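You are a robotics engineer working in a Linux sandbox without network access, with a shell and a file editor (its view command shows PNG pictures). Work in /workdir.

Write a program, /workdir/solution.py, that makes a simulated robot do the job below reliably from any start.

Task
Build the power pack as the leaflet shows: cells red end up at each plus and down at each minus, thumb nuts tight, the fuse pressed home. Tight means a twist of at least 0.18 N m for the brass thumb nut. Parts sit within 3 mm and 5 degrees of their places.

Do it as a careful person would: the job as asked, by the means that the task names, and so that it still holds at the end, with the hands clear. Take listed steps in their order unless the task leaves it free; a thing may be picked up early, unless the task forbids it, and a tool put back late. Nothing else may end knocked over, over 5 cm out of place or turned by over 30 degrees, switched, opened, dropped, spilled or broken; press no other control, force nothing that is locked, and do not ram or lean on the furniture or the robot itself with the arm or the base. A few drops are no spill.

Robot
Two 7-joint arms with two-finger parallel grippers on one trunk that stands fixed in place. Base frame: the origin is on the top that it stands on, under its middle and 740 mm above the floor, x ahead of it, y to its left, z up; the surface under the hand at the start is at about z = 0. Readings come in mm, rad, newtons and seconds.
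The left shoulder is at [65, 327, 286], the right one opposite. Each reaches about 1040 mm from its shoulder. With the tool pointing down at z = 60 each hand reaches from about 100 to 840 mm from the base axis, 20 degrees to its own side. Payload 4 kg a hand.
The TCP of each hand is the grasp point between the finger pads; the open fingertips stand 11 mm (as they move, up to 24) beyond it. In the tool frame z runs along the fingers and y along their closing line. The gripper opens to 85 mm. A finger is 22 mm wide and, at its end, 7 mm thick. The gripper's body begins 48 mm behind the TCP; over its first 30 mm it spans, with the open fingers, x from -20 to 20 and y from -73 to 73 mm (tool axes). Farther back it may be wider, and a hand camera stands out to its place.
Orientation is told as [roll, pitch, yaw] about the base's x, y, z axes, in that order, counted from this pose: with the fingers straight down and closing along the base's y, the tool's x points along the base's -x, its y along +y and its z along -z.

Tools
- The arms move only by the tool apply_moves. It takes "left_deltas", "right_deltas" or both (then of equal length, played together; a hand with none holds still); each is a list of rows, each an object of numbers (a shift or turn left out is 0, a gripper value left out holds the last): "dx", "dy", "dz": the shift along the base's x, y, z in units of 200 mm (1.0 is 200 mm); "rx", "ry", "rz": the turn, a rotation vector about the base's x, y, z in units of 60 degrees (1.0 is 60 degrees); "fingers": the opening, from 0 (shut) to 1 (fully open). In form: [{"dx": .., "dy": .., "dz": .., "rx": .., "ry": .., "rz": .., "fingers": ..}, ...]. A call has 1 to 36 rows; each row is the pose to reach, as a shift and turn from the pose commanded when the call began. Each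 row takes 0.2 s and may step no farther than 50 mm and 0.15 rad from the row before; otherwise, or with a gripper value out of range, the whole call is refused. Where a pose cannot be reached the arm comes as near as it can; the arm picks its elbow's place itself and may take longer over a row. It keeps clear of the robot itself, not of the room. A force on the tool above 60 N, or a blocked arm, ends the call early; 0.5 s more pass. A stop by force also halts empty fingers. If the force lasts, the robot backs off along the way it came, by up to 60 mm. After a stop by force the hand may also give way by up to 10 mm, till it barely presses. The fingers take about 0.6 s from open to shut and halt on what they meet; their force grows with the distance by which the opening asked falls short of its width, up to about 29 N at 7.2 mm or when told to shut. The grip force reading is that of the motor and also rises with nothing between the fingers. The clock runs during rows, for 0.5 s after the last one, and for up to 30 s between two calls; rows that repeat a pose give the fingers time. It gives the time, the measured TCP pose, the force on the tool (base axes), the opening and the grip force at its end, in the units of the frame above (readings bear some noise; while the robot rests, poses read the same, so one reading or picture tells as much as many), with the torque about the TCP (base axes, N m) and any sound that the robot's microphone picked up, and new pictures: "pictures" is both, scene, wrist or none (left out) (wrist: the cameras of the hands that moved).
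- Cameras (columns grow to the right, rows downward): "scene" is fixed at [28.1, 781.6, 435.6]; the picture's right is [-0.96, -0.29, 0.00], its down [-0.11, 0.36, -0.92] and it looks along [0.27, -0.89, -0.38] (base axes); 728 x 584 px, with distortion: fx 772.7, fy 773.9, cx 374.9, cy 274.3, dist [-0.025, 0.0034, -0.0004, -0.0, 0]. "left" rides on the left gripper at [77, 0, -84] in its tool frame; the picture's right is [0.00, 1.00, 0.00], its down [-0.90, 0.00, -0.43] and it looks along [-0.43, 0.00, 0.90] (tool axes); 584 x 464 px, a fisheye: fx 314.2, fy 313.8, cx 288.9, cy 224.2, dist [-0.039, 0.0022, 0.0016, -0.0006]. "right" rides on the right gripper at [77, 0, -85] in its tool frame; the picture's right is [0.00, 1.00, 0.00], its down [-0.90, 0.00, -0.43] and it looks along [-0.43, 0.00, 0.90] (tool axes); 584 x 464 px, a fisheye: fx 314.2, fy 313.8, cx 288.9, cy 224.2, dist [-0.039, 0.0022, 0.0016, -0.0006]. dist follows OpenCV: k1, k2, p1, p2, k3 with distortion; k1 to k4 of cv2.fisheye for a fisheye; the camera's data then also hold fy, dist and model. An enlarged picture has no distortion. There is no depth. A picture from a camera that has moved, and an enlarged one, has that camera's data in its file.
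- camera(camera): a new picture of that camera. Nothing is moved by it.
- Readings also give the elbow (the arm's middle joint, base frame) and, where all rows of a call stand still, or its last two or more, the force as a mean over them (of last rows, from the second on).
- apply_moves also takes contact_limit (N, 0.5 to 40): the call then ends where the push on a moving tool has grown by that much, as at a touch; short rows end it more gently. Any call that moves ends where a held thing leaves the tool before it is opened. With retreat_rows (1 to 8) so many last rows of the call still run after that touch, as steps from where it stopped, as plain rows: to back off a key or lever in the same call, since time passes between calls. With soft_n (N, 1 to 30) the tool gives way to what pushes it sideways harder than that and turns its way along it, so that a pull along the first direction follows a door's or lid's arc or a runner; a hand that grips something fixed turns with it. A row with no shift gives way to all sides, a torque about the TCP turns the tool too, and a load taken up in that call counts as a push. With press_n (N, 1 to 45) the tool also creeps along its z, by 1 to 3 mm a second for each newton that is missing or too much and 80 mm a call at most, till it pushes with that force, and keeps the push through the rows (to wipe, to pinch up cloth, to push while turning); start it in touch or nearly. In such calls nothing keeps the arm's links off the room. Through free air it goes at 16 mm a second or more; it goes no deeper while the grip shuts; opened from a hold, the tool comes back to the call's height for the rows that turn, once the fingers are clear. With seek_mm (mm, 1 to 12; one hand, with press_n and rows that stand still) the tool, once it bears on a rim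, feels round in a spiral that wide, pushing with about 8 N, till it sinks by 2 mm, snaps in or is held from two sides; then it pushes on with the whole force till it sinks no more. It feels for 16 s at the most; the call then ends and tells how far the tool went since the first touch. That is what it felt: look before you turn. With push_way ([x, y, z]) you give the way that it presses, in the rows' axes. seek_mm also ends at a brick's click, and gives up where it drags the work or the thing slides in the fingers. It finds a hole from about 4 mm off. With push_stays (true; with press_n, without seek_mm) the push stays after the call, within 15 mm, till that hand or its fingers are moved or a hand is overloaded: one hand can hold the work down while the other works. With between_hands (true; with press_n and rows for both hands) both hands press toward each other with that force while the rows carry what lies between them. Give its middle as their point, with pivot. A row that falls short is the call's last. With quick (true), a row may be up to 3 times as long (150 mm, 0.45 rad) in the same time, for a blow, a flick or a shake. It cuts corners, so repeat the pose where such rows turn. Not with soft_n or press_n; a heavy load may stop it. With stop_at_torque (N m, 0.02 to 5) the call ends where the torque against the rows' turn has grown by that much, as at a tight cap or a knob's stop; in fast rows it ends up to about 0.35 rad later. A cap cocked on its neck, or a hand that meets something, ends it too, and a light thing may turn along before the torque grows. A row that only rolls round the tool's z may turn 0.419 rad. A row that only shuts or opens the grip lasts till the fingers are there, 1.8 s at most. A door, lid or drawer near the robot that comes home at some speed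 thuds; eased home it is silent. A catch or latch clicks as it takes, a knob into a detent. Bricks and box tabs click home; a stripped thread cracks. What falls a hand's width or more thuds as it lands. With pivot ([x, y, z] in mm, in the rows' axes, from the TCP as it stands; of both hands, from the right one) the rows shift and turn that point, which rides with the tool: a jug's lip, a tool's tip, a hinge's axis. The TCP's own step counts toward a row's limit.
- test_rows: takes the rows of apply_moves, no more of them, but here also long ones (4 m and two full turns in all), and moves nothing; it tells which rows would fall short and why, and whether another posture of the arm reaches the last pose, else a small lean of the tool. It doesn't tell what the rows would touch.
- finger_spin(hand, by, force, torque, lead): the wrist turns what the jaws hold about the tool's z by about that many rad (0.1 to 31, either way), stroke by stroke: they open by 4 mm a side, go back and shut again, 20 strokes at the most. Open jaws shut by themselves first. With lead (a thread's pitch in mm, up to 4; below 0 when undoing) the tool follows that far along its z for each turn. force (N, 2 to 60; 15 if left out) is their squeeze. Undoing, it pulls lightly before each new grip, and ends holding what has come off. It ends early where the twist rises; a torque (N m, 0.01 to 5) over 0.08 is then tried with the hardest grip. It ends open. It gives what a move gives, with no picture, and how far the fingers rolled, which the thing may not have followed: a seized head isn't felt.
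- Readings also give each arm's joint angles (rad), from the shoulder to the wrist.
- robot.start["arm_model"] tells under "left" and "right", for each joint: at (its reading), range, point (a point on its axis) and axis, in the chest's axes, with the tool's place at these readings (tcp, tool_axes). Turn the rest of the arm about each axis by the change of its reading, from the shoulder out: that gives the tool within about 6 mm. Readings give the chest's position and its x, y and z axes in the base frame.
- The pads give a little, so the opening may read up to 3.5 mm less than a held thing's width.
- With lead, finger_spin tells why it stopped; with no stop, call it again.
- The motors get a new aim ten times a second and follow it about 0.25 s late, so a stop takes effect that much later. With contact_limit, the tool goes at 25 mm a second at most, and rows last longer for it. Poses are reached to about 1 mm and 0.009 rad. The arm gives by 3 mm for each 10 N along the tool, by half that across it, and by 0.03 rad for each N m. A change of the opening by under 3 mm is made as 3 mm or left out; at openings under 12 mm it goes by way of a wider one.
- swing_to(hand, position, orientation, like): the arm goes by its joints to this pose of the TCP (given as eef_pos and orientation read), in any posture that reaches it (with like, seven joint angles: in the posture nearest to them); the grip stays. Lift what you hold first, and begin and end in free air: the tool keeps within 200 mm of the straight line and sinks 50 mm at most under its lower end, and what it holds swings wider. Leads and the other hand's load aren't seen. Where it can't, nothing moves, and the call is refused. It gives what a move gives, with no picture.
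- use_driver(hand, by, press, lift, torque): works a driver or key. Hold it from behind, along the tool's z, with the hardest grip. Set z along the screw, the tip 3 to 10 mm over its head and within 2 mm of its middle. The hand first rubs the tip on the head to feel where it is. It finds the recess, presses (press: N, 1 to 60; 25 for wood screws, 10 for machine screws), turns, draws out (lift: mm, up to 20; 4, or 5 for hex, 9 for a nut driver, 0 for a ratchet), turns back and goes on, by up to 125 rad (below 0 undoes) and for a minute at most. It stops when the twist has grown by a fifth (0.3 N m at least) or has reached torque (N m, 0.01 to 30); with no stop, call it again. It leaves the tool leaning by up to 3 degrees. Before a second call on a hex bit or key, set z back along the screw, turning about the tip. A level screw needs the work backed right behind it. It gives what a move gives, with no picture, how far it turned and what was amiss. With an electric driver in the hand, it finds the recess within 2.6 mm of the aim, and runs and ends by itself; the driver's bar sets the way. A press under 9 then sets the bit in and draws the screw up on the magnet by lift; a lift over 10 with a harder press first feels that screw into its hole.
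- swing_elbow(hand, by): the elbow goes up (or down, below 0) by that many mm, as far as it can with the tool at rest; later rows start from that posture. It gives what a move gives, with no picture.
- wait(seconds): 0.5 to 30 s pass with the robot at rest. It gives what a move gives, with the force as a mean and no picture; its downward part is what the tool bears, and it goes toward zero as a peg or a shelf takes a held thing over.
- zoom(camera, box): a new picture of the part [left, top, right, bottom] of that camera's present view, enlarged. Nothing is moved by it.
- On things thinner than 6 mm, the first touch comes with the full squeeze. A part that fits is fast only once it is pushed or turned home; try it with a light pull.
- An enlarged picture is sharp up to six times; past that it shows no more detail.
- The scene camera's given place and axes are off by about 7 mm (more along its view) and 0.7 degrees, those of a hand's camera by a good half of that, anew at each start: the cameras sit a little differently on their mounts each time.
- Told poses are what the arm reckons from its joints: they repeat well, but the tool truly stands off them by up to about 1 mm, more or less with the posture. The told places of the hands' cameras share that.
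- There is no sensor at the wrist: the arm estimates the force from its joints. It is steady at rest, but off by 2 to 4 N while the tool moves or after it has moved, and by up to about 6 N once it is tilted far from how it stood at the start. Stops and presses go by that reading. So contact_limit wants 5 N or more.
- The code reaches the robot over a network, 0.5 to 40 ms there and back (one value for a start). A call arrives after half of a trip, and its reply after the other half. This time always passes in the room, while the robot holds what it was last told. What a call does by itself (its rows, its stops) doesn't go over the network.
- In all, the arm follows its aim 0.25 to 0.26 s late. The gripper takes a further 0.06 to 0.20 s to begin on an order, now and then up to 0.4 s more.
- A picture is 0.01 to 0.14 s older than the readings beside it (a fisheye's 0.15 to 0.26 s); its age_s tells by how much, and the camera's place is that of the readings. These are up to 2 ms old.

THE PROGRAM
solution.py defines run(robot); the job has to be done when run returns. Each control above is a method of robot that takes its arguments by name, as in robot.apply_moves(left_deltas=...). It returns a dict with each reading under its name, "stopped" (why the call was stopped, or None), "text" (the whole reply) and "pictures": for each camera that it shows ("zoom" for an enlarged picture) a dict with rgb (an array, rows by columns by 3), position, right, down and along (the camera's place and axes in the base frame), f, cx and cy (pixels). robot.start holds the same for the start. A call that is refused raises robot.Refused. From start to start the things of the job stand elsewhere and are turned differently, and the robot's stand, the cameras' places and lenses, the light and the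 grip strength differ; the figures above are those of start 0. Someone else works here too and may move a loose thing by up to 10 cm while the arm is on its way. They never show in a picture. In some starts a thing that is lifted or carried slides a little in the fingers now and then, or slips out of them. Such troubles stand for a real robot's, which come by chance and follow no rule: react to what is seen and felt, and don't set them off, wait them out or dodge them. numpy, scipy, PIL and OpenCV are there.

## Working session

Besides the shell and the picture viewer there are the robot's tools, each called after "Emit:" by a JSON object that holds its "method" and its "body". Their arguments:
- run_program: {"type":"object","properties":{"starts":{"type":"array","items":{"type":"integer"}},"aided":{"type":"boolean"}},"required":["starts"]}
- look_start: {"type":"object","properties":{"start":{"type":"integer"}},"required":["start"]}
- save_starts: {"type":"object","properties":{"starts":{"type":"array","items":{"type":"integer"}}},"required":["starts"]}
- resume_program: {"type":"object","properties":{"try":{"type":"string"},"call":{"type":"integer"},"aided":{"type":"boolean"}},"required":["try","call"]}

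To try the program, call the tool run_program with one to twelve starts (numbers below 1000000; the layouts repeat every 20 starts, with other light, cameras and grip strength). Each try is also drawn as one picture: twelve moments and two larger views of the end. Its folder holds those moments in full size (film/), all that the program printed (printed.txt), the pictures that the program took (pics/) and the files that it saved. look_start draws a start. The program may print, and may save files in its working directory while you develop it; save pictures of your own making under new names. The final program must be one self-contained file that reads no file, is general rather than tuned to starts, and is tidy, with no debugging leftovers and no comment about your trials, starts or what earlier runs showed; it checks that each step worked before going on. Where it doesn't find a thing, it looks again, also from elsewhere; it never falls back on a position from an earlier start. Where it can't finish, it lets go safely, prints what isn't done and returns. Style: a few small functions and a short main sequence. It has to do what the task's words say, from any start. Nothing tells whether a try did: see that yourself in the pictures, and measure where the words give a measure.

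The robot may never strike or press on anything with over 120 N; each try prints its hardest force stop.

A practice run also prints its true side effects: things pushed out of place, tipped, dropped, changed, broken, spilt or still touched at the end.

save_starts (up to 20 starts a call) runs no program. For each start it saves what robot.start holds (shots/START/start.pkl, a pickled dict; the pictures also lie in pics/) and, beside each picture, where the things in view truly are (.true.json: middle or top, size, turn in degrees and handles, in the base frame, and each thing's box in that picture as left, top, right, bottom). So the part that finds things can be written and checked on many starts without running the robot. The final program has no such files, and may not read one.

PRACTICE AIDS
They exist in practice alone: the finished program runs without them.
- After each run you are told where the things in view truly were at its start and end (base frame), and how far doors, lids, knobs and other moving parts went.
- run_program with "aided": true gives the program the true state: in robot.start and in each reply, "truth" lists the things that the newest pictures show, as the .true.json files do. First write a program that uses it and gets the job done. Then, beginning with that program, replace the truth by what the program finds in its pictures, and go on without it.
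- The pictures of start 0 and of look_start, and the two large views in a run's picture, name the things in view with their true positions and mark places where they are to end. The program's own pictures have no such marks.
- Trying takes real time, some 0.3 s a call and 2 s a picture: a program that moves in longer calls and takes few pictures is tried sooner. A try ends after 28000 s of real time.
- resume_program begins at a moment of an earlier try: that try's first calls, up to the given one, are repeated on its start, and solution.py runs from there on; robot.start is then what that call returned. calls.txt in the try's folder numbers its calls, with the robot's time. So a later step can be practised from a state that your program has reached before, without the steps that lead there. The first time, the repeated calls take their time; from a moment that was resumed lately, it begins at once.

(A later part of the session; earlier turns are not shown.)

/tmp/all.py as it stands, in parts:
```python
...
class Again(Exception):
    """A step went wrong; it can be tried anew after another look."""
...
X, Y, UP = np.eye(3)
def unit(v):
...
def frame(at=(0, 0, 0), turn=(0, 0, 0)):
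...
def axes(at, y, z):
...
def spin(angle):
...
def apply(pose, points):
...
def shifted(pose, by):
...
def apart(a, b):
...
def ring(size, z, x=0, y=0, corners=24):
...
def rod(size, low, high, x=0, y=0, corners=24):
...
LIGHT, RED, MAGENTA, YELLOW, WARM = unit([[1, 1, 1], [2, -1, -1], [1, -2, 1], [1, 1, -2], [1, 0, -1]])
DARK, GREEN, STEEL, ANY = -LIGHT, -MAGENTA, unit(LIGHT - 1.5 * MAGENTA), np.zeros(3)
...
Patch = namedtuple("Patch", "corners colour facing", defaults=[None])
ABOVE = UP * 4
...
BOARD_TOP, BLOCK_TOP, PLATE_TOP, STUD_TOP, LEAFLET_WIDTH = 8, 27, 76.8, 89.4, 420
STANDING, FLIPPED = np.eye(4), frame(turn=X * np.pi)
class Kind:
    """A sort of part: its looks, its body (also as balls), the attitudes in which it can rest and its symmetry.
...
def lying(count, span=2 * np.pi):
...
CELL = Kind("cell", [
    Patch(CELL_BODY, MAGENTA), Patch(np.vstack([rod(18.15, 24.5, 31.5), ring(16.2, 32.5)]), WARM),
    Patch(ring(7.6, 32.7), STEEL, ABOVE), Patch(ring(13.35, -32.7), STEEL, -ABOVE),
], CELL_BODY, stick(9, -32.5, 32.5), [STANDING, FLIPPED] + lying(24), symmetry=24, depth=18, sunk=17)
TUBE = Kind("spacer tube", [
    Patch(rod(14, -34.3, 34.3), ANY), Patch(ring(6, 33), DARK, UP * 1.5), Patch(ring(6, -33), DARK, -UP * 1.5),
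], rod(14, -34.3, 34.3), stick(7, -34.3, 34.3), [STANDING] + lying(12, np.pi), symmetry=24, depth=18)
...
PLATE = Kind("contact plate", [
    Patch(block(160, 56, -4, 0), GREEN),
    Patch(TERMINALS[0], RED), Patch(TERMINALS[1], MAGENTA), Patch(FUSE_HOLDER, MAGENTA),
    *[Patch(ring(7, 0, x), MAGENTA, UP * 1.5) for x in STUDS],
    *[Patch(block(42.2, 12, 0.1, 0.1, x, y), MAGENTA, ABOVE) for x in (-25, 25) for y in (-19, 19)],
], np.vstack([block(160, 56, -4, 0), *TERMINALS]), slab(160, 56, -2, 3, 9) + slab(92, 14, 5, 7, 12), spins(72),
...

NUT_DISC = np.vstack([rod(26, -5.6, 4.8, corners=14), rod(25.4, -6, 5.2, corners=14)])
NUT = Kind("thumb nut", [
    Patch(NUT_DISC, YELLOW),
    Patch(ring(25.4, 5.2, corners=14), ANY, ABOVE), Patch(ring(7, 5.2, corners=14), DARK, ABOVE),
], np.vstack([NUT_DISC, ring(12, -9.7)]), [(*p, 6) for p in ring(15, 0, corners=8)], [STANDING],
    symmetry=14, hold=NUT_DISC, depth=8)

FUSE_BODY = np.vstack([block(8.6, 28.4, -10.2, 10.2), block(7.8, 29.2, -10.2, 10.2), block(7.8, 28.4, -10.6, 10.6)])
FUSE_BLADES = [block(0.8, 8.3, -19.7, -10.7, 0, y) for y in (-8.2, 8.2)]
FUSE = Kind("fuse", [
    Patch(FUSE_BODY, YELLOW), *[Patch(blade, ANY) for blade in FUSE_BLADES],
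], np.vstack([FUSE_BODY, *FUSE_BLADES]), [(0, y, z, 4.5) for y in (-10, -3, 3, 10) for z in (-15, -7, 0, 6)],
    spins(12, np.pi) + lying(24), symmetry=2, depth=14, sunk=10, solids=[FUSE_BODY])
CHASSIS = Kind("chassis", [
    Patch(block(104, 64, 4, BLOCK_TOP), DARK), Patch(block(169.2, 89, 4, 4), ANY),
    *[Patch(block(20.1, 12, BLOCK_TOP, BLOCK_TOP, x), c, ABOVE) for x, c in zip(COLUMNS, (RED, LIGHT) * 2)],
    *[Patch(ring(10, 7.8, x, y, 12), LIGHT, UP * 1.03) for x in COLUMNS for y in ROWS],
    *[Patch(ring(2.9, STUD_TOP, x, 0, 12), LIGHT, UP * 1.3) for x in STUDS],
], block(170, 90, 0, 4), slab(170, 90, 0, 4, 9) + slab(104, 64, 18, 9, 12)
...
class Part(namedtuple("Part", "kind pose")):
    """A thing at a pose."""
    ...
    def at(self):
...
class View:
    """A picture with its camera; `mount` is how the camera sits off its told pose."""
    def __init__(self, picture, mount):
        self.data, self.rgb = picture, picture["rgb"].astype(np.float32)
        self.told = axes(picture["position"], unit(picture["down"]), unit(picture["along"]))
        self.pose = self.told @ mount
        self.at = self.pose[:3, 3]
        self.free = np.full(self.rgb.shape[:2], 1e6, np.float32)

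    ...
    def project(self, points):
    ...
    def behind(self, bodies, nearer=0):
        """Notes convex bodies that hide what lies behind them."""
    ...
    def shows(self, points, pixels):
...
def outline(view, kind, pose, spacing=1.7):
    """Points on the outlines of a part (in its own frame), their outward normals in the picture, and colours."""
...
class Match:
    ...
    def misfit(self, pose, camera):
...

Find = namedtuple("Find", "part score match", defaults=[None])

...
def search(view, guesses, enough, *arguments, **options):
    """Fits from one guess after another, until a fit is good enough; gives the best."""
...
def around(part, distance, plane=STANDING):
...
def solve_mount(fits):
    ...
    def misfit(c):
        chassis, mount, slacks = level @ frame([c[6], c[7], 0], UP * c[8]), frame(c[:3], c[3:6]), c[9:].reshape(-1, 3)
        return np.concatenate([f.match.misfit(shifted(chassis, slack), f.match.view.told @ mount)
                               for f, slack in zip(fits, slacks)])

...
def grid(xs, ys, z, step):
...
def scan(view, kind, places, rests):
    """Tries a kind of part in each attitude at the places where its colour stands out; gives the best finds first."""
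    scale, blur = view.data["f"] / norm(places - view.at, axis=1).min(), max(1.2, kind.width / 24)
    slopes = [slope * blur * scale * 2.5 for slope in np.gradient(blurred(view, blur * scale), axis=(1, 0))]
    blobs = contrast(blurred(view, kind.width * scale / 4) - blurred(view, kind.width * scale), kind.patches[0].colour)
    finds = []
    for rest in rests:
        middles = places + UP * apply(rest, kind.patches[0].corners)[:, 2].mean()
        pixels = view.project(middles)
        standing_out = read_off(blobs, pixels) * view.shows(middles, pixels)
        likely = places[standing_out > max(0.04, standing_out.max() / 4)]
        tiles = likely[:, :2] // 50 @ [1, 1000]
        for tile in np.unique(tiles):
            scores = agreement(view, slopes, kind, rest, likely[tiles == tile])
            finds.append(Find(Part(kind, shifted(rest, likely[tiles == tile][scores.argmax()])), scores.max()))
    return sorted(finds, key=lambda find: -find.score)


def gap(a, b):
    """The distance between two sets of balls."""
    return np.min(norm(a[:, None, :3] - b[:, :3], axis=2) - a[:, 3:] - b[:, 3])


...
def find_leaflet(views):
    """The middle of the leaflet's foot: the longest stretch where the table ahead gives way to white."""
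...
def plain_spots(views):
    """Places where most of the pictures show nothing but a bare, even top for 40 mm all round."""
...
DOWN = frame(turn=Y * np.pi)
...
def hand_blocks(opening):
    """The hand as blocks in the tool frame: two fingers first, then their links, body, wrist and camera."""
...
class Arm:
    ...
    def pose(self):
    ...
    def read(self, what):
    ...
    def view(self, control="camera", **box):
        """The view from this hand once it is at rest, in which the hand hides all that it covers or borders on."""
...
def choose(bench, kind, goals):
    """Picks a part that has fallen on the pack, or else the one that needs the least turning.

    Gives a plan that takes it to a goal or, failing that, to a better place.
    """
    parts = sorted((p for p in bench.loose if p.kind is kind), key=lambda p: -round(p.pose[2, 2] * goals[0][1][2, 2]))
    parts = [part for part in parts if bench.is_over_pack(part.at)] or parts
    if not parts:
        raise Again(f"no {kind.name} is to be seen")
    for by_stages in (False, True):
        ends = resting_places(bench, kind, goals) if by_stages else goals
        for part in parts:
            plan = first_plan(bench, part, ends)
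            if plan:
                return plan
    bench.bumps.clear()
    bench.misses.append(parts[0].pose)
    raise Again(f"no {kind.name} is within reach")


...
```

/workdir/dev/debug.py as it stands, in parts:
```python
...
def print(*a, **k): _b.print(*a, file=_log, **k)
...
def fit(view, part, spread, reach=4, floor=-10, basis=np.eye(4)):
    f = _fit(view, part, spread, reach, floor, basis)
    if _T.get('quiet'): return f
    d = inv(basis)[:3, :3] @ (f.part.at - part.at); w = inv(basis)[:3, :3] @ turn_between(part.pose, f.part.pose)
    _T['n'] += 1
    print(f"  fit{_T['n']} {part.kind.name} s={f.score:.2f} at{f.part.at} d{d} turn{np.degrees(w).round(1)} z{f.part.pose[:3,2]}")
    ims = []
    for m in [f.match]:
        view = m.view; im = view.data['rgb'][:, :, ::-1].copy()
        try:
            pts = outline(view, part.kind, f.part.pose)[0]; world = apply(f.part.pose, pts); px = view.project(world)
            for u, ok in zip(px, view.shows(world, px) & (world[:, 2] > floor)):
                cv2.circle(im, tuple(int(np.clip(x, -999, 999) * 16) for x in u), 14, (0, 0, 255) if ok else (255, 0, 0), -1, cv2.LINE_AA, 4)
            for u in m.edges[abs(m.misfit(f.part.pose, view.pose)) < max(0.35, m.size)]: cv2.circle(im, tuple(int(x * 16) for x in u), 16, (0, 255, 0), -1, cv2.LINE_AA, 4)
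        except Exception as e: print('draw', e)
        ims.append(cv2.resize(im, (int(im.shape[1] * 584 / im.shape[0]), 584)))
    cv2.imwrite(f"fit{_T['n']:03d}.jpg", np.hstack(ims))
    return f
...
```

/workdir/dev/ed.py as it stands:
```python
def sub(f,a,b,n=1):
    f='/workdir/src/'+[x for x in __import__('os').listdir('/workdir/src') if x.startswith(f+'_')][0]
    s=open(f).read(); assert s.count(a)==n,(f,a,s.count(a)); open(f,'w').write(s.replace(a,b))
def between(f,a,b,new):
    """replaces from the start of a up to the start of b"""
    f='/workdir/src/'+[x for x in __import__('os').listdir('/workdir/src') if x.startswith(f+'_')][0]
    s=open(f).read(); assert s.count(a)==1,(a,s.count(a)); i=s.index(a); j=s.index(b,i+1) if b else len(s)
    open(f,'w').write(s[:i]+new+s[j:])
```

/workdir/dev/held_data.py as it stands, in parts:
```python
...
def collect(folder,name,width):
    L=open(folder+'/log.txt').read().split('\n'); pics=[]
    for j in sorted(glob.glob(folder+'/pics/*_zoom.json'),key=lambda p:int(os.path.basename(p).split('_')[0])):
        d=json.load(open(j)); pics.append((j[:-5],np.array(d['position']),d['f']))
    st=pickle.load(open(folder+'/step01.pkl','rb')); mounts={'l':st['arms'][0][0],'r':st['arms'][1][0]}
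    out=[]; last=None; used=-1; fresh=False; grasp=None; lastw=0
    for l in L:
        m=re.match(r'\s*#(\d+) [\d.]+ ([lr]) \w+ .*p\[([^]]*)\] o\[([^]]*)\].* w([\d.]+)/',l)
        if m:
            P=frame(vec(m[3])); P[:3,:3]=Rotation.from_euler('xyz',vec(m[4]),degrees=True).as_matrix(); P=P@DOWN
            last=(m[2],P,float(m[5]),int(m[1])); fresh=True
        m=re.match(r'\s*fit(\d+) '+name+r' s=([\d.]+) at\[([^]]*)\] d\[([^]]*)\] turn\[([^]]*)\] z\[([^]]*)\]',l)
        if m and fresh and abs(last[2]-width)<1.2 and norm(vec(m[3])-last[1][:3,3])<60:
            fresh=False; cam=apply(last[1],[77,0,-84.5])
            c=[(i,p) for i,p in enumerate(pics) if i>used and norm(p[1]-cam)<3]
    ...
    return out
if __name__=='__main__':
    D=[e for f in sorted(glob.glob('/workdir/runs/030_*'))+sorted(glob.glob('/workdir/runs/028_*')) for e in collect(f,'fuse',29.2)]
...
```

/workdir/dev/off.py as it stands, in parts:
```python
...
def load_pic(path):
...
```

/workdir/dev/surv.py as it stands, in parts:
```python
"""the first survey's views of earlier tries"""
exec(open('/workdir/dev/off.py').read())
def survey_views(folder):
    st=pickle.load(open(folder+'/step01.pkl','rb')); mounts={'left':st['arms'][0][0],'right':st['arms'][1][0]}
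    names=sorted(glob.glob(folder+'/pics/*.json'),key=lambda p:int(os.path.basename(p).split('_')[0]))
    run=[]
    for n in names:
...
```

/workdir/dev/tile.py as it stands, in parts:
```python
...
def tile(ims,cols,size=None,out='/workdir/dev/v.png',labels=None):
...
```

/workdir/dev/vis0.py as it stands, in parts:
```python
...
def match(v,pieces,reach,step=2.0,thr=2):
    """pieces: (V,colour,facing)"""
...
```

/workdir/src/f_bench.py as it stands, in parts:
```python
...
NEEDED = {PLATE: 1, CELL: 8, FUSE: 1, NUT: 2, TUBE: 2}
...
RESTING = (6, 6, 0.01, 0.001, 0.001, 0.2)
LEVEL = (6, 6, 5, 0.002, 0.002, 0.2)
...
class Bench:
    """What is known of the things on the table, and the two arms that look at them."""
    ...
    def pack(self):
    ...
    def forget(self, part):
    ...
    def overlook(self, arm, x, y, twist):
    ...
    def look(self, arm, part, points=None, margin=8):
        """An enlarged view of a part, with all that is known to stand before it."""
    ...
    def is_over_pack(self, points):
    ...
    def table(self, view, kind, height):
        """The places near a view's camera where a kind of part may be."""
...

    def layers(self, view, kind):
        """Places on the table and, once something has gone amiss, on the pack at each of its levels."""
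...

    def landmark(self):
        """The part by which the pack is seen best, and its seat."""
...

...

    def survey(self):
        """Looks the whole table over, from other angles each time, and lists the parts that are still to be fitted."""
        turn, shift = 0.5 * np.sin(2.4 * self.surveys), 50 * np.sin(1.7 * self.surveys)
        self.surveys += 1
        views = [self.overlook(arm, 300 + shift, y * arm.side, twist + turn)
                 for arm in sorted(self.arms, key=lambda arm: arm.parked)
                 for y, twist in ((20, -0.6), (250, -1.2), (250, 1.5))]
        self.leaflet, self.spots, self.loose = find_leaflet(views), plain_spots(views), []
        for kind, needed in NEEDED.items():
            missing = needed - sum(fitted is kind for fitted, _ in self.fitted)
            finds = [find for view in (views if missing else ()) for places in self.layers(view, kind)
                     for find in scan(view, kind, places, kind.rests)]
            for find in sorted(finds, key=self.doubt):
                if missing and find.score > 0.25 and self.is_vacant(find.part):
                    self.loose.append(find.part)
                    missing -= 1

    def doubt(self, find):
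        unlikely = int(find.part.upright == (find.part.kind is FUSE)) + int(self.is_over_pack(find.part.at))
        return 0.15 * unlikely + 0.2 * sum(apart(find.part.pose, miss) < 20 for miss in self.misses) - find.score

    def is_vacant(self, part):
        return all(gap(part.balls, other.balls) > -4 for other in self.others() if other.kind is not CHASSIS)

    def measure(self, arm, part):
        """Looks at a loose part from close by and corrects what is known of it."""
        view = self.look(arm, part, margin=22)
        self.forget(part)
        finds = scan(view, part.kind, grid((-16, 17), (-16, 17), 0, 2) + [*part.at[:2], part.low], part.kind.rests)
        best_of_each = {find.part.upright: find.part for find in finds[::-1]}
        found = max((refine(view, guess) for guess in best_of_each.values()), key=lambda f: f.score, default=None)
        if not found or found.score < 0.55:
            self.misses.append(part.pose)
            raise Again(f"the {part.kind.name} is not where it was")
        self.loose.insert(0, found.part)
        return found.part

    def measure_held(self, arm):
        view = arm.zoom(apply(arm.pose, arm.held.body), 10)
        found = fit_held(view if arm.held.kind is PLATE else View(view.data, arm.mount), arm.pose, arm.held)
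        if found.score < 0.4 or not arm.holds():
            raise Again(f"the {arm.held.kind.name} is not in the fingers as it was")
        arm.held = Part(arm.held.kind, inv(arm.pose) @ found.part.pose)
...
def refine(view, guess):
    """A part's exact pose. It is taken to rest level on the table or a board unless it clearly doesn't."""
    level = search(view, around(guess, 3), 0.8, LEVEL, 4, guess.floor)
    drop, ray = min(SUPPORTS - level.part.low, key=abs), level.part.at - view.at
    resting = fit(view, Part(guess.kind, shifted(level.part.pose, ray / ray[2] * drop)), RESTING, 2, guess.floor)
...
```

```bash
cd /workdir; python3 - <<'E'
exec(open('dev/ed.py').read())
between('a','NUT_DISC =','FUSE_BODY =','''NUT_DISC = np.vstack([rod(26, -5.6, 4.8, corners=14), rod(25.4, -6, 5.2, corners=14)])
NUT = Kind("thumb nut", [
    Patch(NUT_DISC, YELLOW),
    Patch(ring(25.4, 5.2, corners=14), ANY, ABOVE), Patch(ring(7, 5.2, corners=14), DARK, ABOVE),
], np.vstack([NUT_DISC, ring(12, -9.7)]), [(*p, 6) for p in ring(15, 0, corners=8)], [STANDING],
    symmetry=14, hold=NUT_DISC, depth=8)

''')
between('f','    def layers','    def landmark','''    def sightings(self, view, kind):
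        """Finds of a kind on the table and, once something has gone amiss, of fallen ones on each level of the pack."""
        view.behind([part.body for part in self.pack() if part.kind is kind])
        places = self.table(view, kind, 20 if kind is PLATE and self.surveys == 1 else BOARD_TOP)
        on_pack, fallen = self.is_over_pack(places), [rest for rest in kind.rests if Part(kind, rest).top < 40]
        finds = scan(view, kind, places if self.surveys > 1 else places[~on_pack], kind.rests)
        for level in (BLOCK_TOP, PLATE_TOP) if self.surveys > 1 and on_pack.any() else ():
            finds += scan(view, kind, places[on_pack] + UP * (level - BOARD_TOP), fallen)
        return [find for find in finds if find.score > 0.1]

''')
between('f','    def survey','    def is_vacant','''    def survey(self):
        """Looks the whole table over, from other angles each time."""
        turn, shift = 0.5 * np.sin(2.4 * self.surveys), 50 * np.sin(1.7 * self.surveys)
        self.surveys += 1
        self.take_stock([self.overlook(arm, 300 + shift, y * arm.side, twist + turn)
                         for arm in sorted(self.arms, key=lambda arm: arm.parked)
                         for y, twist in ((20, -0.6), (250, -1.2), (250, 1.5))])

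    def take_stock(self, views):
        """Lists the parts that are still to be fitted."""
        self.leaflet, self.spots, self.loose = find_leaflet(views), plain_spots(views), []
        for kind, needed in NEEDED.items():
            missing = needed - sum(fitted is kind for fitted, _ in self.fitted)
            finds = cross_check([self.sightings(view, kind) for view in views]) if missing else []
            for find in sorted(finds, key=self.doubt):
                if missing and find.score > 0.2 and self.is_vacant(find.part):
                    self.loose.append(find.part)
                    missing -= 1

    def doubt(self, find):
        unlikely = int(find.part.upright == (find.part.kind is FUSE)) + int(self.is_over_pack(find.part.at))
        return 0.1 * unlikely + 0.2 * sum(alike(find.part, miss) for miss in self.misses) - find.score

''')
sub('f','self.misses.append(part.pose)','self.misses.append(part)')
sub('g','bench.misses.append(parts[0].pose)','bench.misses.append(parts[0])')
sub('c','def gap(a, b):','''def alike(a, b):
    return a.kind is b.kind and apart(a.pose, b.pose) < 16 and abs(a.pose[:3, 2] @ b.pose[:3, 2]) > 0.9


def cross_check(finds_by_view):
    """The finds of all views, each scored in part by the best like find in another view."""
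    finds = [(i, find) for i, finds in enumerate(finds_by_view) for find in sorted(finds, key=lambda f: -f.score)[:120]]
    return [Find(find.part, 0.6 * find.score + 0.4 * max(
        (other.score for j, other in finds if j != i and alike(find.part, other.part)), default=0)) for i, find in finds]


def gap(a, b):''')
E
cat > dev/surv2.py <<'E'
"""all surveys of a try, redone offline"""
exec(open('/workdir/dev/off.py').read())
import re
K={k.name:k for k in (CELL,TUBE,PLATE,NUT,FUSE,CHASSIS)}
def surveys(folder):
    L=open(folder+'/log.txt').read().split('\n'); steps_=[]; 
    for l in L:
        if l.startswith('STEP'): s=int(l.split()[1])
        if l.startswith('SURVEY'): steps_.append((max(s,1),l))
    names=sorted(glob.glob(folder+'/pics/*.json'),key=lambda p:int(os.path.basename(p).split('_')[0])); run=[]; groups=[]
    for n in names[3:]:
        k=os.path.basename(n)[:-5].split('_')[1]
        run=run+[n] if k in('left','right') and json.load(open(n))['position'][2]>340 else []
        ks=[os.path.basename(r)[:-5].split('_')[1] for r in run[-6:]]
        if len(ks)==6 and len(set(ks[:3]))==1 and len(set(ks[3:]))==1 and ks[0]!=ks[3]: groups.append(run[-6:]); run=[]
    for i,(g,(s,l)) in enumerate(zip(groups,steps_)):
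        st=pickle.load(open(folder+'/step%02d.pkl'%s,'rb')); mounts={'left':st['arms'][0][0],'right':st['arms'][1][0]}; views=[]
        for n in g:
            v=View(load_pic(n[:-5]),mounts[os.path.basename(n)[:-5].split('_')[1]])
            tool=v.told@inv(axes((77,0,-84.5),unit([-.9,0,-.43]),unit([-.43,0,.9]))); views.append(v.behind(apply(tool,hand_blocks(84)[:5]),60))
        b=Bench.__new__(Bench); b.chassis=Part(CHASSIS,st['chassis'][1]); b.fitted=[(K[k],x) for k,x in st['fitted']]; b.misses=[]; b.surveys=i+1; b.loose=[]
        yield b,views,s,l
def report(b,views):
    t=time.time(); b.leaflet=find_leaflet(views); b.loose=[]; out=[]
    for kind,needed in NEEDED.items():
        missing=needed-sum(f is kind for f,_ in b.fitted)
        if not missing: continue
        finds=cross_check([b.sightings(v,kind) for v in views]); row=[]
        for f in sorted(finds,key=b.doubt):
            if missing>-1 and b.is_vacant(f.part):
                missing-=1
                if missing>=0: b.loose.append(f.part)
                row.append('%s%d,%d,%d%s %.2f'%('|| ' if missing<0 else '',*f.part.at,'-ud'[round(f.part.pose[2,2])],-b.doubt(f)))
        out.append(kind.name[:4]+': '+'; '.join(row[-2:]))
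    return '  '.join(out)+' %.0fs'%(time.time()-t)
if __name__=='__main__':
    for f in sys.argv[1:]:
        for b,views,s,l in surveys(f): print(f[-6:],s,report(b,views),flush=True)
E
python3 dev/surv2.py runs/030_start57 runs/030_start42
```

```text
tart57 1 cont: 422,-216,24u 0.51; || 450,-292,24u 0.07  cell: 410,242,40d 0.41; || 362,245,40d 0.39  fuse: 217,-252,12- 0.74; || 247,-327,27u 0.46  thum: 230,-145,17u 0.87; || 420,312,17u 0.31  spac: 330,-272,42u 0.84; || 407,-227,15- 0.60 28s
tart57 8 cont: 426,-216,12u 0.43; || 410,-252,12u 0.11  cell: 142,312,17- 0.31; || 245,100,85- 0.25  fuse: 217,-250,12- 0.77; || 225,50,27u 0.59  thum: 230,-145,17u 0.87; || 362,332,17u 0.41  spac: 325,-172,42u 0.80; || 402,-197,42u 0.58 32s
tart57 8 cont: 426,-224,12u 0.48; || 422,-136,12u 0.14  cell: 140,317,17- 0.32; || 432,-177,40d 0.28  fuse: 217,-250,12- 0.76; || 232,50,46u 0.45  thum: 230,-145,17u 0.87; || 410,257,17u 0.41  spac: 325,-172,42u 0.84; || 200,365,15- 0.57 35s
tart57 8 cont: 430,-212,12u 0.44  cell: 142,312,17- 0.46; || 407,-177,40u 0.26  fuse: 220,-255,12- 0.77; || 260,32,27u 0.52  thum: 230,-147,17u 0.88; || 360,330,17u 0.40  spac: 325,-172,42u 0.83; || 195,355,15- 0.61 34s
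tart57 8 cont: 426,-216,12u 0.47; || 410,-252,12u 0.16  cell: 142,312,17- 0.33; || 247,97,85- 0.19  fuse: 217,-250,12- 0.76; || 225,47,27u 0.61  thum: 230,-145,17u 0.86; || 410,325,17u 0.41  spac: 327,-175,42u 0.72; || 402,-185,42u 0.65 37s
tart57 8 cont: 426,-216,12u 0.50; || 442,-200,12u 0.09  cell: 140,317,17- 0.32; || 242,65,85- 0.22  fuse: 217,-250,12- 0.73; || 227,45,27u 0.57  thum: 230,-145,17u 0.86; || 362,262,17u 0.41  spac: 325,-172,42u 0.69; || 200,365,15- 0.55 40s
tart57 8 cont: 430,-216,12u 0.40  cell: 142,312,17- 0.47; || 407,-180,40d 0.28  fuse: 220,-250,12- 0.75; || 260,32,27u 0.50  thum: 230,-147,17u 0.88; || 410,255,17u 0.41  spac: 332,-272,42u 0.77; || 195,355,15- 0.63 33s
tart42 1 cont: 430,-332,24u 0.54; || 414,-328,24u 0.07  cell: 312,242,40d 0.68; || 355,255,17- 0.24  fuse: 202,-272,27u 0.76; || 210,-265,27u 0.74  thum: 190,-425,17u 0.85; || 195,-285,17u 0.28  spac: 337,-275,42u 0.89; || 412,-345,15- 0.60 32s
tart42 12 fuse: 205,-275,27u 0.77; || 215,-265,27u 0.76  thum: 190,-425,17u 0.88; || 260,172,17u 0.41 6s
tart42 12 fuse: 157,-297,12- 0.72; || 170,-277,27u 0.54  thum: 410,170,17u 0.44; || 265,175,17u 0.40 7s
tart42 12 fuse: 155,-295,12- 0.76; || 232,-52,27u 0.63  thum: 197,-410,17u 0.51; || 347,17,17u 0.40 7s
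tart42 12 fuse: 160,-297,12- 0.73; || 305,-32,46u 0.42  thum: 202,-410,17u 0.49; || 412,170,17u 0.41 7s
tart42 12 fuse: 160,-297,12- 0.72; || 302,-35,46u 0.43  thum: 202,-410,17u 0.51; || 302,-37,36u 0.48 6s
tart42 12 fuse: 155,-295,12- 0.76; || 232,-52,27u 0.62  thum: 197,-410,17u 0.51; || 342,-87,17u 0.40 8s
tart42 12 fuse: 157,-297,12- 0.75; || 167,-277,27u 0.54  thum: 200,-410,17u 0.51; || 410,170,17u 0.46 7s
```

```bash
cd /workdir; grep -n "fit.* thumb nut\|Trouble\|^STEP 12" runs/030_start42/log.txt | awk '/STEP 12/{p=1} p' | cut -c1-110 | awk '/Trouble/{print; n=0; next} {n++; if(n<2) print}' | head -30
```

```text
487:STEP 12 install thumb nut real 609
509:Trouble: the thumb nut was not lifted.
525:  fit252 thumb nut s=0.67 at[ 330.24 -261.94   17.88] d[0.24 0.56 0.18] turn[-0.  -0.  -4.9] z[-0.  0.  1.
543:Trouble: the thumb nut was not lifted.
560:  fit263 thumb nut s=0.79 at[ 319.53 -208.76   17.76] d[0.03 1.24 0.06] turn[-0.   0.  -2.5] z[0. 0. 1.]
590:Trouble: the thumb nut is not in its seat.
606:  fit279 thumb nut s=0.74 at[318.06 -26.43  83.33] d[ 0.56 -1.43 -3.17] turn[ 0.  -0.  10.7] z[-0. -0.  1.
636:Trouble: the thumb nut is not in its seat.
652:  fit295 thumb nut s=0.70 at[319.51 -27.22  84.92] d[-0.49 -0.22 -1.58] turn[ 0.  -0.   0.4] z[-0. -0.  1.
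682:Trouble: the thumb nut is not in the fingers as it was.
697:  fit318 thumb nut s=0.73 at[317.35 -26.95  83.01] d[-0.65 -1.95 -3.49] turn[ 0.  -0.   8.4] z[-0. -0.  1.
728:Trouble: the thumb nut is not in its seat.
744:  fit334 thumb nut s=0.69 at[316.84 -26.47  85.94] d[-0.16 -1.47 -0.56] turn[ 0.  -0.  -6.8] z[-0. -0.  1.
776:Trouble: the thumb nut is not in its seat.
798:  fit358 thumb nut s=0.70 at[315.9  -25.67  82.72] d[ 0.4  -0.67 -3.78] turn[ 0.  -0.  -8.5] z[-0. -0.  1.
829:Trouble: the thumb nut is not in its seat.
```

```bash
cd /workdir; sed -n 487,590p runs/030_start42/log.txt | grep "fit.*thumb nut" | cut -c1-90 | awk 'NR%3==0'; cd runs/030_start42; python3 /workdir/dev/tile.py 4 320 fit24{4,7}.jpg fit25{2,8}.jpg fit263.jpg fit266.jpg fit276.jpg fit279.jpg; mv dev/v.png /workdir/dev/v.png 2>/dev/null; cat /workdir/dev/tile.py
```

```text
  fit244 thumb nut s=0.69 at[ 252.42 -215.82   16.73] d[-1.08 -3.42 -0.97] turn[-0.  -0.  
  fit247 thumb nut s=0.75 at[ 252.53 -215.71   17.14] d[ 2.03  1.88 -0.56] turn[-0. -0.  4
  fit250 thumb nut s=0.84 at[ 252.86 -215.29   18.44] d[0.32 0.35 1.06] turn[-2.1  0.9 -3.
  fit254 thumb nut s=0.69 at[ 330.25 -261.93   17.93] d[-1.25 -2.03  0.23] turn[-0.  -0.  
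  fit257 thumb nut s=0.67 at[ 330.23 -261.97   17.81] d[1.73 3.13 0.11] turn[-0.  -0.  -5.
  fit260 thumb nut s=0.79 at[ 330.41 -261.73   18.5 ] d[0.16 0.21 0.57] turn[-1.9  1.  -0.
  fit264 thumb nut s=0.79 at[ 319.53 -208.76   17.77] d[-2.97  1.24  0.07] turn[-0.   0.  
  fit267 thumb nut s=0.79 at[ 319.52 -208.77   17.72] d[3.02 1.23 0.02] turn[-0.   0.  -2.
  fit270 thumb nut s=0.80 at[ 319.51 -208.77   17.7 ] d[-0.01  0.   -0.  ] turn[-0.   0.  
  fit275 thumb nut s=0.83 at[319.57 -25.38 127.63] d[-0.11 -0.09  0.26] turn[ 0.2 -0.   0.
import sys,cv2,numpy as np
def tile(ims,cols,size=None,out='/workdir/dev/v.png',labels=None):
    h=max(i.shape[0] for i in ims); w=max(i.shape[1] for i in ims)
    o=[]
    for k,i in enumerate(ims):
        c=np.zeros((h,w,3),np.uint8); c[:i.shape[0],:i.shape[1]]=i
        if size: c=cv2.resize(c,(size,int(size*h/w)),interpolation=cv2.INTER_AREA)
        if labels: cv2.putText(c,str(labels[k]),(4,16),0,0.55,(0,255,255),1,cv2.LINE_AA)
        o.append(c)
    while len(o)%cols: o.append(np.zeros_like(o[0]))
    cv2.imwrite(out,np.vstack([np.hstack(o[r:r+cols]) for r in range(0,len(o),cols)]))
if __name__=='__main__':
    cols=int(sys.argv[1]); size=int(sys.argv[2]) or None
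    tile([cv2.imread(f) for f in sys.argv[3:]],cols,size,labels=[f.split('/')[-1][:-4] for f in sys.argv[3:]])
```

View /workdir/dev/v.png

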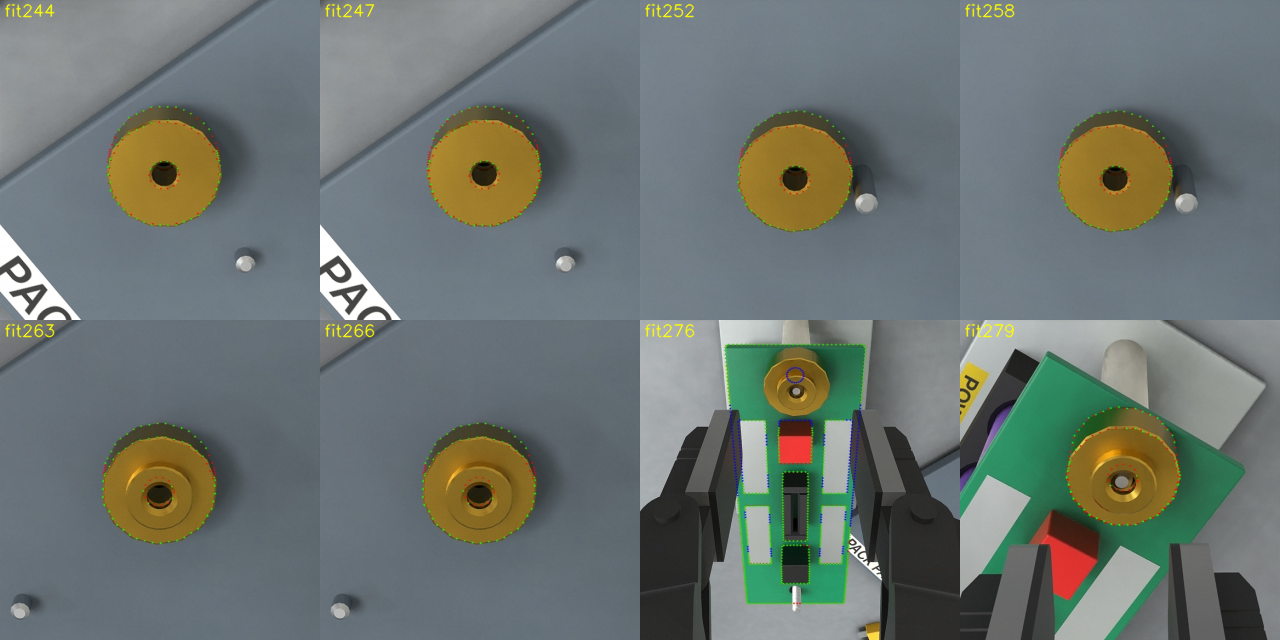

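```bash
cd /workdir; python3 - <<'E'
exec(open('dev/ed.py').read())
between('a','NUT_DISC =','FUSE_BODY =','''NUT_DISC, NUT_HUB = np.vstack([rod(26, -5.6, 4.8, corners=14), rod(25.4, -6, 5.2, corners=14)]), ring(14.2, -9.7)
NUT = Kind("thumb nut", [
    Patch(NUT_DISC, YELLOW),
    Patch(ring(25.4, 5.2, corners=14), ANY, ABOVE), Patch(ring(6.6, 5.2), DARK, ABOVE),
    Patch(NUT_HUB, ANY, -ABOVE), Patch(ring(6.6, -9.7), DARK, -ABOVE),
], np.vstack([NUT_DISC, NUT_HUB]), [(*p, 6) for p in ring(15, 0, corners=8)], [STANDING, FLIPPED] + lying(12),
    symmetry=14, hold=NUT_DISC, depth=8)

''')
between('f','    def measure(self','    def measure_held','''    def measure(self, arm, part):
        """Looks at a loose part from close by and corrects what is known of it."""
        view = self.look(arm, part, margin=30)
        self.forget(part)
        found = self.identify(view, part)
        if not found or found.score < 0.55:
            self.misses.append(part)
            raise Again(f"the {part.kind.name} is not where it was")
        self.loose.insert(0, found.part)
        return found.part

    def identify(self, view, part):
        """The best fit round a part's last known place, whichever way up it now is."""
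        finds = scan(view, part.kind, grid((-28, 29), (-28, 29), 0, 2) + [*part.at[:2], part.low], part.kind.rests)
        best_of_each = {round(find.part.pose[2, 2]): find.part for find in finds[::-1] if self.is_vacant(find.part)}
        return max((refine(view, guess) for guess in best_of_each.values()), key=lambda f: f.score, default=None)

''')
sub('f','''            finds = cross_check([self.sightings(view, kind) for view in views]) if missing else []
            for find in sorted(finds, key=self.doubt):
                if missing and find.score > 0.2 and self.is_vacant(find.part):
                    self.loose.append(find.part)
                    missing -= 1
''','''            finds = cross_check([self.sightings(view, kind) for view in views]) if missing else []
            for part, score, view in sorted(finds, key=self.doubt):
                if missing and score > 0.2 and self.is_vacant(part) and view.shows(part.at, view.project(part.at)):
                    self.loose.append(part)
                    views = [view.behind([] if kind is PLATE else [part.body]) for view in views]
                    missing -= 1
''')
sub('b','Find = namedtuple("Find", "part score match", defaults=[None])','Find = namedtuple("Find", "part score source")')
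sub('b','f.match.misfit(shifted(chassis, slack), f.match.view.told @ mount)','f.source.misfit(shifted(chassis, slack), f.source.view.told @ mount)')
sub('c','finds.append(Find(Part(kind, shifted(rest, likely[tiles == tile][scores.argmax()])), scores.max()))','finds.append(Find(Part(kind, shifted(rest, likely[tiles == tile][scores.argmax()])), scores.max(), view))')
between('c','def cross_check','def gap','''def cross_check(finds_by_view):
    """The finds of all views, each scored in part by the best like find in another view."""
    def support(find):
        return max((f.score for f in finds if f.source is not find.source and alike(find.part, f.part)), default=0)

    finds = [find for finds in finds_by_view for find in sorted(finds, key=lambda f: -f.score)[:120]]
    return [find._replace(score=0.6 * find.score + 0.4 * support(find)) for find in finds]


''')
E
sed -i 's/for m in \[f.match\]/for m in [f.source]/' dev/debug.py; sed -i 's/f\.match/f.source/g' /tmp/t2.py
cat > dev/looks.py <<'E'
"""the close looks of earlier tries: picture, mount and the logged result"""
exec(open('/workdir/dev/off.py').read())
import re
K={k.name:k for k in (CELL,TUBE,PLATE,NUT,FUSE,CHASSIS)}
def vec(s): return np.array(s.split(),float)
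def looks(folder,name):
    L=open(folder+'/log.txt').read().split('\n'); pics=[]
    for j in sorted(glob.glob(folder+'/pics/*_zoom.json'),key=lambda p:int(os.path.basename(p).split('_')[0])):
        d=json.load(open(j)); pics.append((j[:-5],np.array(d['position'])))
    st=pickle.load(open(folder+'/step01.pkl','rb')); mounts={'l':st['arms'][0][0],'r':st['arms'][1][0]}
    used=-1; block_=[]; plan=None; out=[]
    for l in L:
        m=re.match(r'\s*#(\d+) [\d.]+ ([lr]) \w+ .*p\[([^]]*)\] o\[([^]]*)\].* w([\d.]+)/',l)
        f=re.match(r'\s*fit(\d+) '+name+r' s=([\d.]+) at\[([^]]*)\] d\[([^]]*)\] turn\[([^]]*)\] z\[([^]]*)\]',l)
        if l.startswith('STEP'): step=int(l.split()[1])
        if f: block_.append((float(f[2]),vec(f[3]),vec(f[6]),int(f[1]))); continue
        if len(block_)>=3 and plan is not None and norm(max(block_,key=lambda b:b[0])[1]-plan)<45 and last[2]>5 and norm(plan-last[1][:3,3])>50:
            cam=apply(last[1],[77,0,-84.5]); c=[(i,p) for i,p in enumerate(pics) if i>used and norm(p[1]-cam)<4]
            if c:
                used=c[0][0]; b=max(block_,key=lambda b:b[0])
                out.append(dict(pic=c[0][1][0],mount=mounts[last[0]],tool=last[1],width=last[2],score=b[0],at=b[1],z=b[2],fit=b[3],guess=plan,step=step,run=folder[-6:]))
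        block_=[]
        p=re.match(r'\s*PLAN '+name+r' \[([^]]*)\]',l)
        if p: plan=vec(p[1])
        if m:
            P=frame(vec(m[3])); P[:3,:3]=Rotation.from_euler('xyz',vec(m[4]),degrees=True).as_matrix(); last=(m[2],P@DOWN,float(m[5]))
    return out
def view_of(e): return View(load_pic(e['pic']),e['mount']).behind(apply(e['tool'],hand_blocks(e['width']-1)[:5]),60)
E
cat > /tmp/t5.py <<'E'
exec(open('/workdir/dev/looks.py').read())
for f in ['runs/030_start42']+sorted(glob.glob('runs/030_start[45][013579]')):
  for e in looks(f,'thumb nut'):
    v=view_of(e); t=time.time(); low=e['guess'][2]-9.7
    finds=scan(v,NUT,grid((-28,29),(-28,29),0,2)+[*e['guess'][:2],low],NUT.rests)
    each={round(x.part.pose[2,2]):x for x in finds[::-1]}
    print(e['run'],e['fit'],e['score'],' | '.join('%d: %.2f %.2f z%.1f'%(k,each[k].score,*(lambda r:(r.score,r.part.at[2]))(refine(v,each[k].part))) for k in (1,-1,0) if k in each),'%.1fs'%(time.time()-t))
E
python3 /tmp/t5.py
```

```text
tart42 250 0.84 1: 0.93 0.71 z17.7 | -1: 0.59 0.56 z16.4 | 0: 0.66 0.31 z17.6 0.6s
tart42 260 0.79 1: 0.93 0.68 z17.7 | -1: 0.60 0.46 z16.2 | 0: 0.68 0.29 z21.0 0.5s
tart42 271 0.81 1: 0.93 0.77 z17.7 | -1: 0.68 0.54 z13.2 | 0: 0.70 0.43 z21.0 0.5s
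tart42 287 0.81 1: 0.71 0.74 z83.5 | -1: 0.48 0.76 z81.7 | 0: 0.58 0.34 z89.7 0.6s
tart42 300 0.71 1: 0.83 0.69 z84.7 | -1: 0.59 0.58 z83.6 | 0: 0.66 0.28 z90.1 0.6s
tart42 326 0.83 1: 0.67 0.71 z82.9 | -1: 0.50 0.75 z81.8 | 0: 0.63 0.34 z88.8 0.6s
tart42 342 0.72 1: 0.80 0.65 z85.9 | -1: 0.62 0.54 z83.2 | 0: 0.76 0.35 z86.0 0.7s
tart42 366 0.82 1: 0.64 0.69 z84.3 | -1: 0.49 0.73 z81.5 | 0: 0.65 0.35 z89.1 0.7s
tart40 243 0.79 1: 0.91 0.69 z17.7 | -1: 0.59 0.51 z16.3 | 0: 0.67 0.25 z21.0 0.6s
tart40 262 0.81 1: 0.90 0.62 z17.7 | -1: 0.58 0.47 z16.3 | 0: 0.63 0.33 z21.0 0.6s
tart41 327 0.75 1: 0.94 0.64 z17.7 | -1: 0.61 0.48 z16.0 | 0: 0.67 0.33 z21.0 0.6s
tart41 347 0.95 1: 0.93 0.78 z17.7 | -1: 0.61 0.75 z11.1 | 0: 0.59 0.17 z21.0 0.6s
tart43 239 0.81 1: 0.94 0.69 z17.7 | -1: 0.57 0.56 z15.5 | 0: 0.60 0.33 z21.0 0.6s
tart43 252 0.79 1: 0.94 0.78 z17.7 | -1: 0.62 0.74 z11.5 | 0: 0.62 0.21 z21.0 0.4s
tart45 255 0.8 1: 0.88 0.62 z17.7 | -1: 0.57 0.48 z17.7 | 0: 0.66 0.24 z21.0 0.6s
tart45 274 0.86 1: 0.95 0.95 z14.4 | -1: 0.63 0.70 z11.6 | 0: 0.58 0.19 z21.0 0.6s
tart47 250 0.84 1: 0.93 0.72 z17.7 | -1: 0.60 0.53 z16.7 | 0: 0.67 0.24 z21.0 0.6s
tart47 261 0.88 1: 0.97 0.78 z17.7 | -1: 0.60 0.63 z13.2 | 0: 0.40 0.21 z21.0 0.4s
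tart47 265 0.93 1: 0.90 0.89 z17.7 | -1: 0.57 0.67 z16.8 | 0: 0.59 0.34 z21.0 0.5s
tart49 240 0.8 1: 0.95 0.63 z17.7 | -1: 0.60 0.47 z16.5 | 0: 0.70 0.28 z21.0 0.6s
tart49 252 0.78 1: 0.91 0.66 z17.7 | -1: 0.56 0.49 z16.2 | 0: 0.69 0.25 z21.0 0.7s
tart49 270 0.78 1: 0.91 0.70 z17.7 | -1: 0.56 0.38 z13.2 | 0: 0.68 0.33 z21.0 0.6s
tart50 230 0.81 1: 0.95 0.68 z17.7 | -1: 0.59 0.50 z17.1 | 0: 0.64 0.38 z21.0 0.7s
tart50 241 0.86 1: 0.91 0.85 z17.7 | -1: 0.58 0.56 z13.6 | 0: 0.66 0.31 z21.0 0.4s
```

```bash
cd /workdir; cat > /tmp/t6.py <<'E'
exec(open('/workdir/dev/looks.py').read())
sys.path.insert(0,'/workdir/dev'); from tile import tile
def draw(v,f,half=20,size=420,dots=True):
    c=v.project(f.part.at); r=half/f.source.size; s=size/2/r
    M=np.array([[s,0,size/2-c[0]*s],[0,s,size/2-c[1]*s]]); im=cv2.warpAffine(np.clip((v.rgb/255)**.75*255,0,255).astype(np.uint8)[:,:,::-1].copy(),M,(size,size),flags=cv2.INTER_CUBIC)
    if dots:
      for u in v.project(apply(f.part.pose,outline(v,f.part.kind,f.part.pose)[0])): cv2.circle(im,tuple(int(x*16) for x in M@[*u,1]),20,(0,0,255),-1,cv2.LINE_AA,4)
      m=f.source
      for u in m.edges[abs(m.misfit(f.part.pose,v.pose))<.35]: cv2.circle(im,tuple(int(x*16) for x in M@[*u,1]),20,(0,255,0),-1,cv2.LINE_AA,4)
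    return im
if __name__=='__main__':
  E={e['fit']:e for e in looks('runs/030_start42','thumb nut')}; E.update({e['fit']:e for e in looks('runs/030_start41','thumb nut')}); ims=[];raw=[]
  for k,rest,z in((250,STANDING,17.7),(271,FLIPPED,13.2),(347,STANDING,17.7)):
    e=E[k]; v=view_of(e); ray=e['at']-v.at; at=e['at']+ray/ray[2]*(z-e['at'][2])
    f=max((fit(v,Part(NUT,frame(at)@rest@spin(a)),RESTING,2) for a in np.arange(0,.45,.09)),key=lambda f:f.score); print(f.score,f.part.at)
    ims.append(draw(v,f)); raw.append(draw(v,f,dots=False))
  tile(raw+ims,3)
E
python3 /tmp/t6.py
```

```text
0.7416666666666667 [ 252.73 -215.49   17.7 ]
0.6078431372549019 [ 318.82 -209.5    13.2 ]
0.775 [ 200.76 -393.53   17.7 ]
```

View /workdir/dev/v.png

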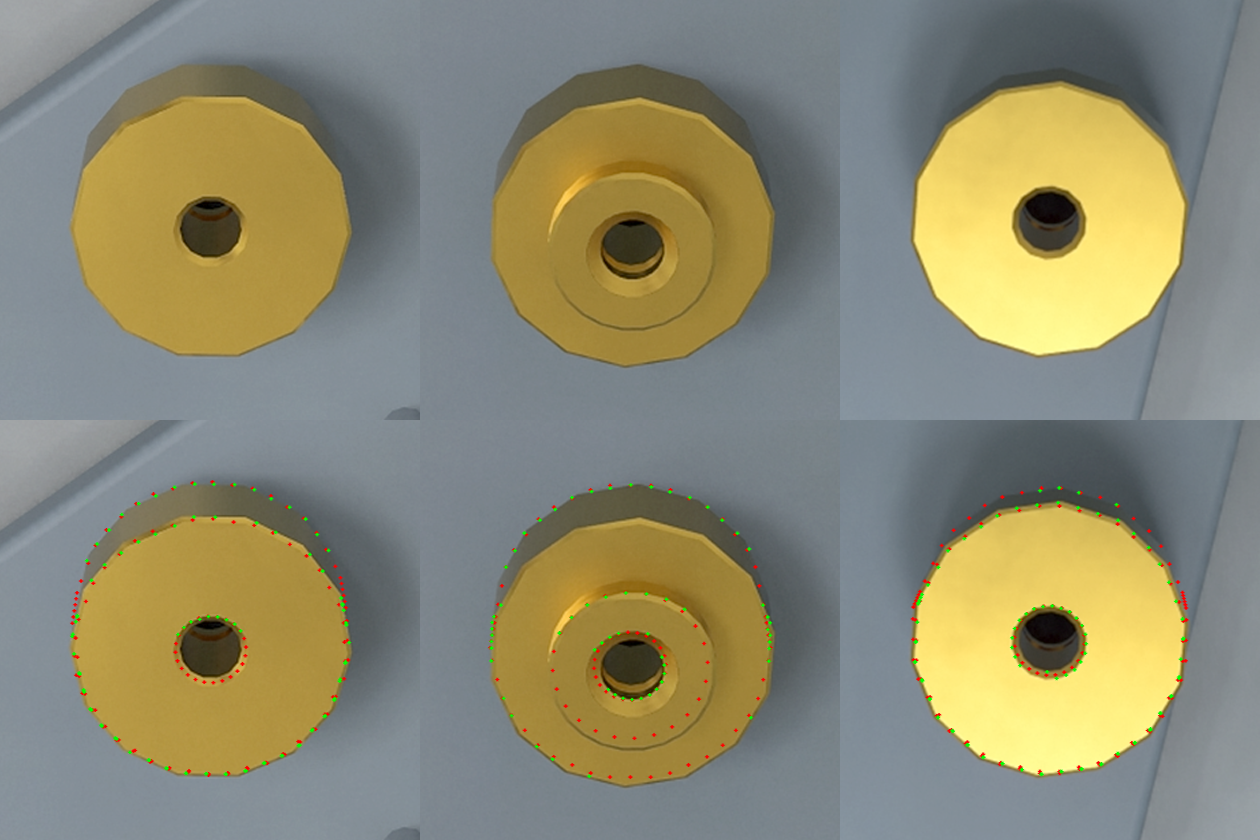

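```bash
cd /workdir; python3 - <<'E'
exec(open('dev/ed.py').read())
between('a','NUT_DISC, NUT_HUB =','FUSE_BODY =','''NUT_DISC, NUT_HUB = np.vstack([rod(26, -5.6, 4.8, corners=14), rod(25.4, -6, 5.2, corners=14)]), ring(14.6, -9.7)
NUT = Kind("thumb nut", [
    Patch(rod(25.9, -5.8, 5, corners=14), YELLOW),
    Patch(ring(25.6, 5.2, corners=14), ANY, ABOVE), Patch(ring(6.2, 5.1, corners=14), DARK, ABOVE),
    Patch(ring(25.6, -6, corners=14), ANY, -ABOVE), Patch(ring(5.7, -8.5, corners=14), DARK, -ABOVE),
    Patch(NUT_HUB, ANY, -ABOVE),
], np.vstack([NUT_DISC, NUT_HUB]), [(*p, 6) for p in ring(15, 0, corners=8)], [STANDING, FLIPPED] + lying(12),
    symmetry=14, hold=NUT_DISC, depth=8)

''')
sub('f','''    level = search(view, around(guess, 3), 0.8, LEVEL, 4, guess.floor)
''','''    turned = [Part(guess.kind, frame(guess.at, UP * angle) @ shifted(guess.pose, -guess.at)) for angle in (0.15, -0.15)]
    level = search(view, [guess] + turned + around(guess, 3)[1:], 0.85, LEVEL, 4, guess.floor)
''')
E
python3 /tmp/t5.py
```

```text
tart42 250 0.84 1: 0.93 0.96 z17.7 | -1: 0.61 0.72 z16.6 | 0: 0.61 0.24 z21.0 0.6s
tart42 260 0.79 1: 0.93 0.93 z17.7 | -1: 0.62 0.68 z17.1 | 0: 0.63 0.30 z21.0 0.6s
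tart42 271 0.81 1: 0.93 0.85 z17.7 | -1: 0.67 0.83 z16.5 | 0: 0.66 0.37 z21.0 0.6s
tart42 287 0.81 1: 0.74 0.92 z83.3 | -1: 0.56 0.87 z81.9 | 0: 0.58 0.38 z90.0 0.4s
tart42 300 0.71 1: 0.80 0.74 z83.9 | -1: 0.66 0.78 z83.1 | 0: 0.66 0.26 z88.0 0.7s
tart42 326 0.83 1: 0.71 0.82 z84.3 | -1: 0.59 0.82 z83.4 | 0: 0.62 0.33 z89.1 0.7s
tart42 342 0.72 1: 0.80 0.76 z85.0 | -1: 0.64 0.82 z84.1 | 0: 0.73 0.33 z86.9 0.8s
tart42 366 0.82 1: 0.70 0.80 z83.9 | -1: 0.57 0.81 z83.0 | 0: 0.64 0.35 z88.6 0.7s
tart40 243 0.79 1: 0.91 0.89 z17.7 | -1: 0.64 0.64 z16.2 | 0: 0.58 0.35 z21.0 0.5s
tart40 262 0.81 1: 0.89 0.89 z17.7 | -1: 0.59 0.64 z16.5 | 0: 0.57 0.30 z21.0 0.5s
tart41 327 0.75 1: 0.94 0.85 z17.7 | -1: 0.62 0.66 z16.2 | 0: 0.62 0.24 z21.0 0.5s
tart41 347 0.95 1: 0.93 0.95 z14.4 | -1: 0.62 0.60 z13.2 | 0: 0.54 0.28 z21.0 0.6s
tart43 239 0.81 1: 0.93 0.95 z17.7 | -1: 0.62 0.72 z15.9 | 0: 0.55 0.28 z21.0 0.5s
tart43 252 0.79 1: 0.93 0.84 z17.7 | -1: 0.61 0.60 z13.2 | 0: 0.57 0.30 z17.8 0.6s
tart45 255 0.8 1: 0.90 0.87 z17.7 | -1: 0.62 0.66 z18.3 | 0: 0.61 0.26 z21.0 0.5s
tart45 274 0.86 1: 0.95 0.96 z14.1 | -1: 0.62 0.81 z13.3 | 0: 0.52 0.26 z18.0 0.7s
tart47 250 0.84 1: 0.93 0.78 z17.7 | -1: 0.62 0.67 z18.3 | 0: 0.63 0.25 z21.0 0.5s
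tart47 261 0.88 1: 0.97 0.93 z14.1 | -1: 0.62 0.75 z13.2 | 0: 0.29 0.28 z18.9 0.5s
tart47 265 0.93 1: 0.89 0.92 z17.7 | -1: 0.64 0.72 z15.0 | 0: 0.57 0.27 z21.0 0.5s
tart49 240 0.8 1: 0.95 0.91 z17.7 | -1: 0.61 0.69 z17.5 | 0: 0.54 0.31 z21.0 0.5s
tart49 252 0.78 1: 0.90 0.91 z17.7 | -1: 0.63 0.59 z15.7 | 0: 0.55 0.28 z21.0 0.5s
tart49 270 0.78 1: 0.91 0.91 z17.7 | -1: 0.60 0.66 z17.9 | 0: 0.64 0.25 z21.0 0.6s
tart50 230 0.81 1: 0.94 0.89 z17.7 | -1: 0.63 0.63 z16.7 | 0: 0.57 0.35 z21.0 0.5s
tart50 241 0.86 1: 0.91 0.77 z17.7 | -1: 0.61 0.66 z15.0 | 0: 0.63 0.30 z21.0 0.7s
```

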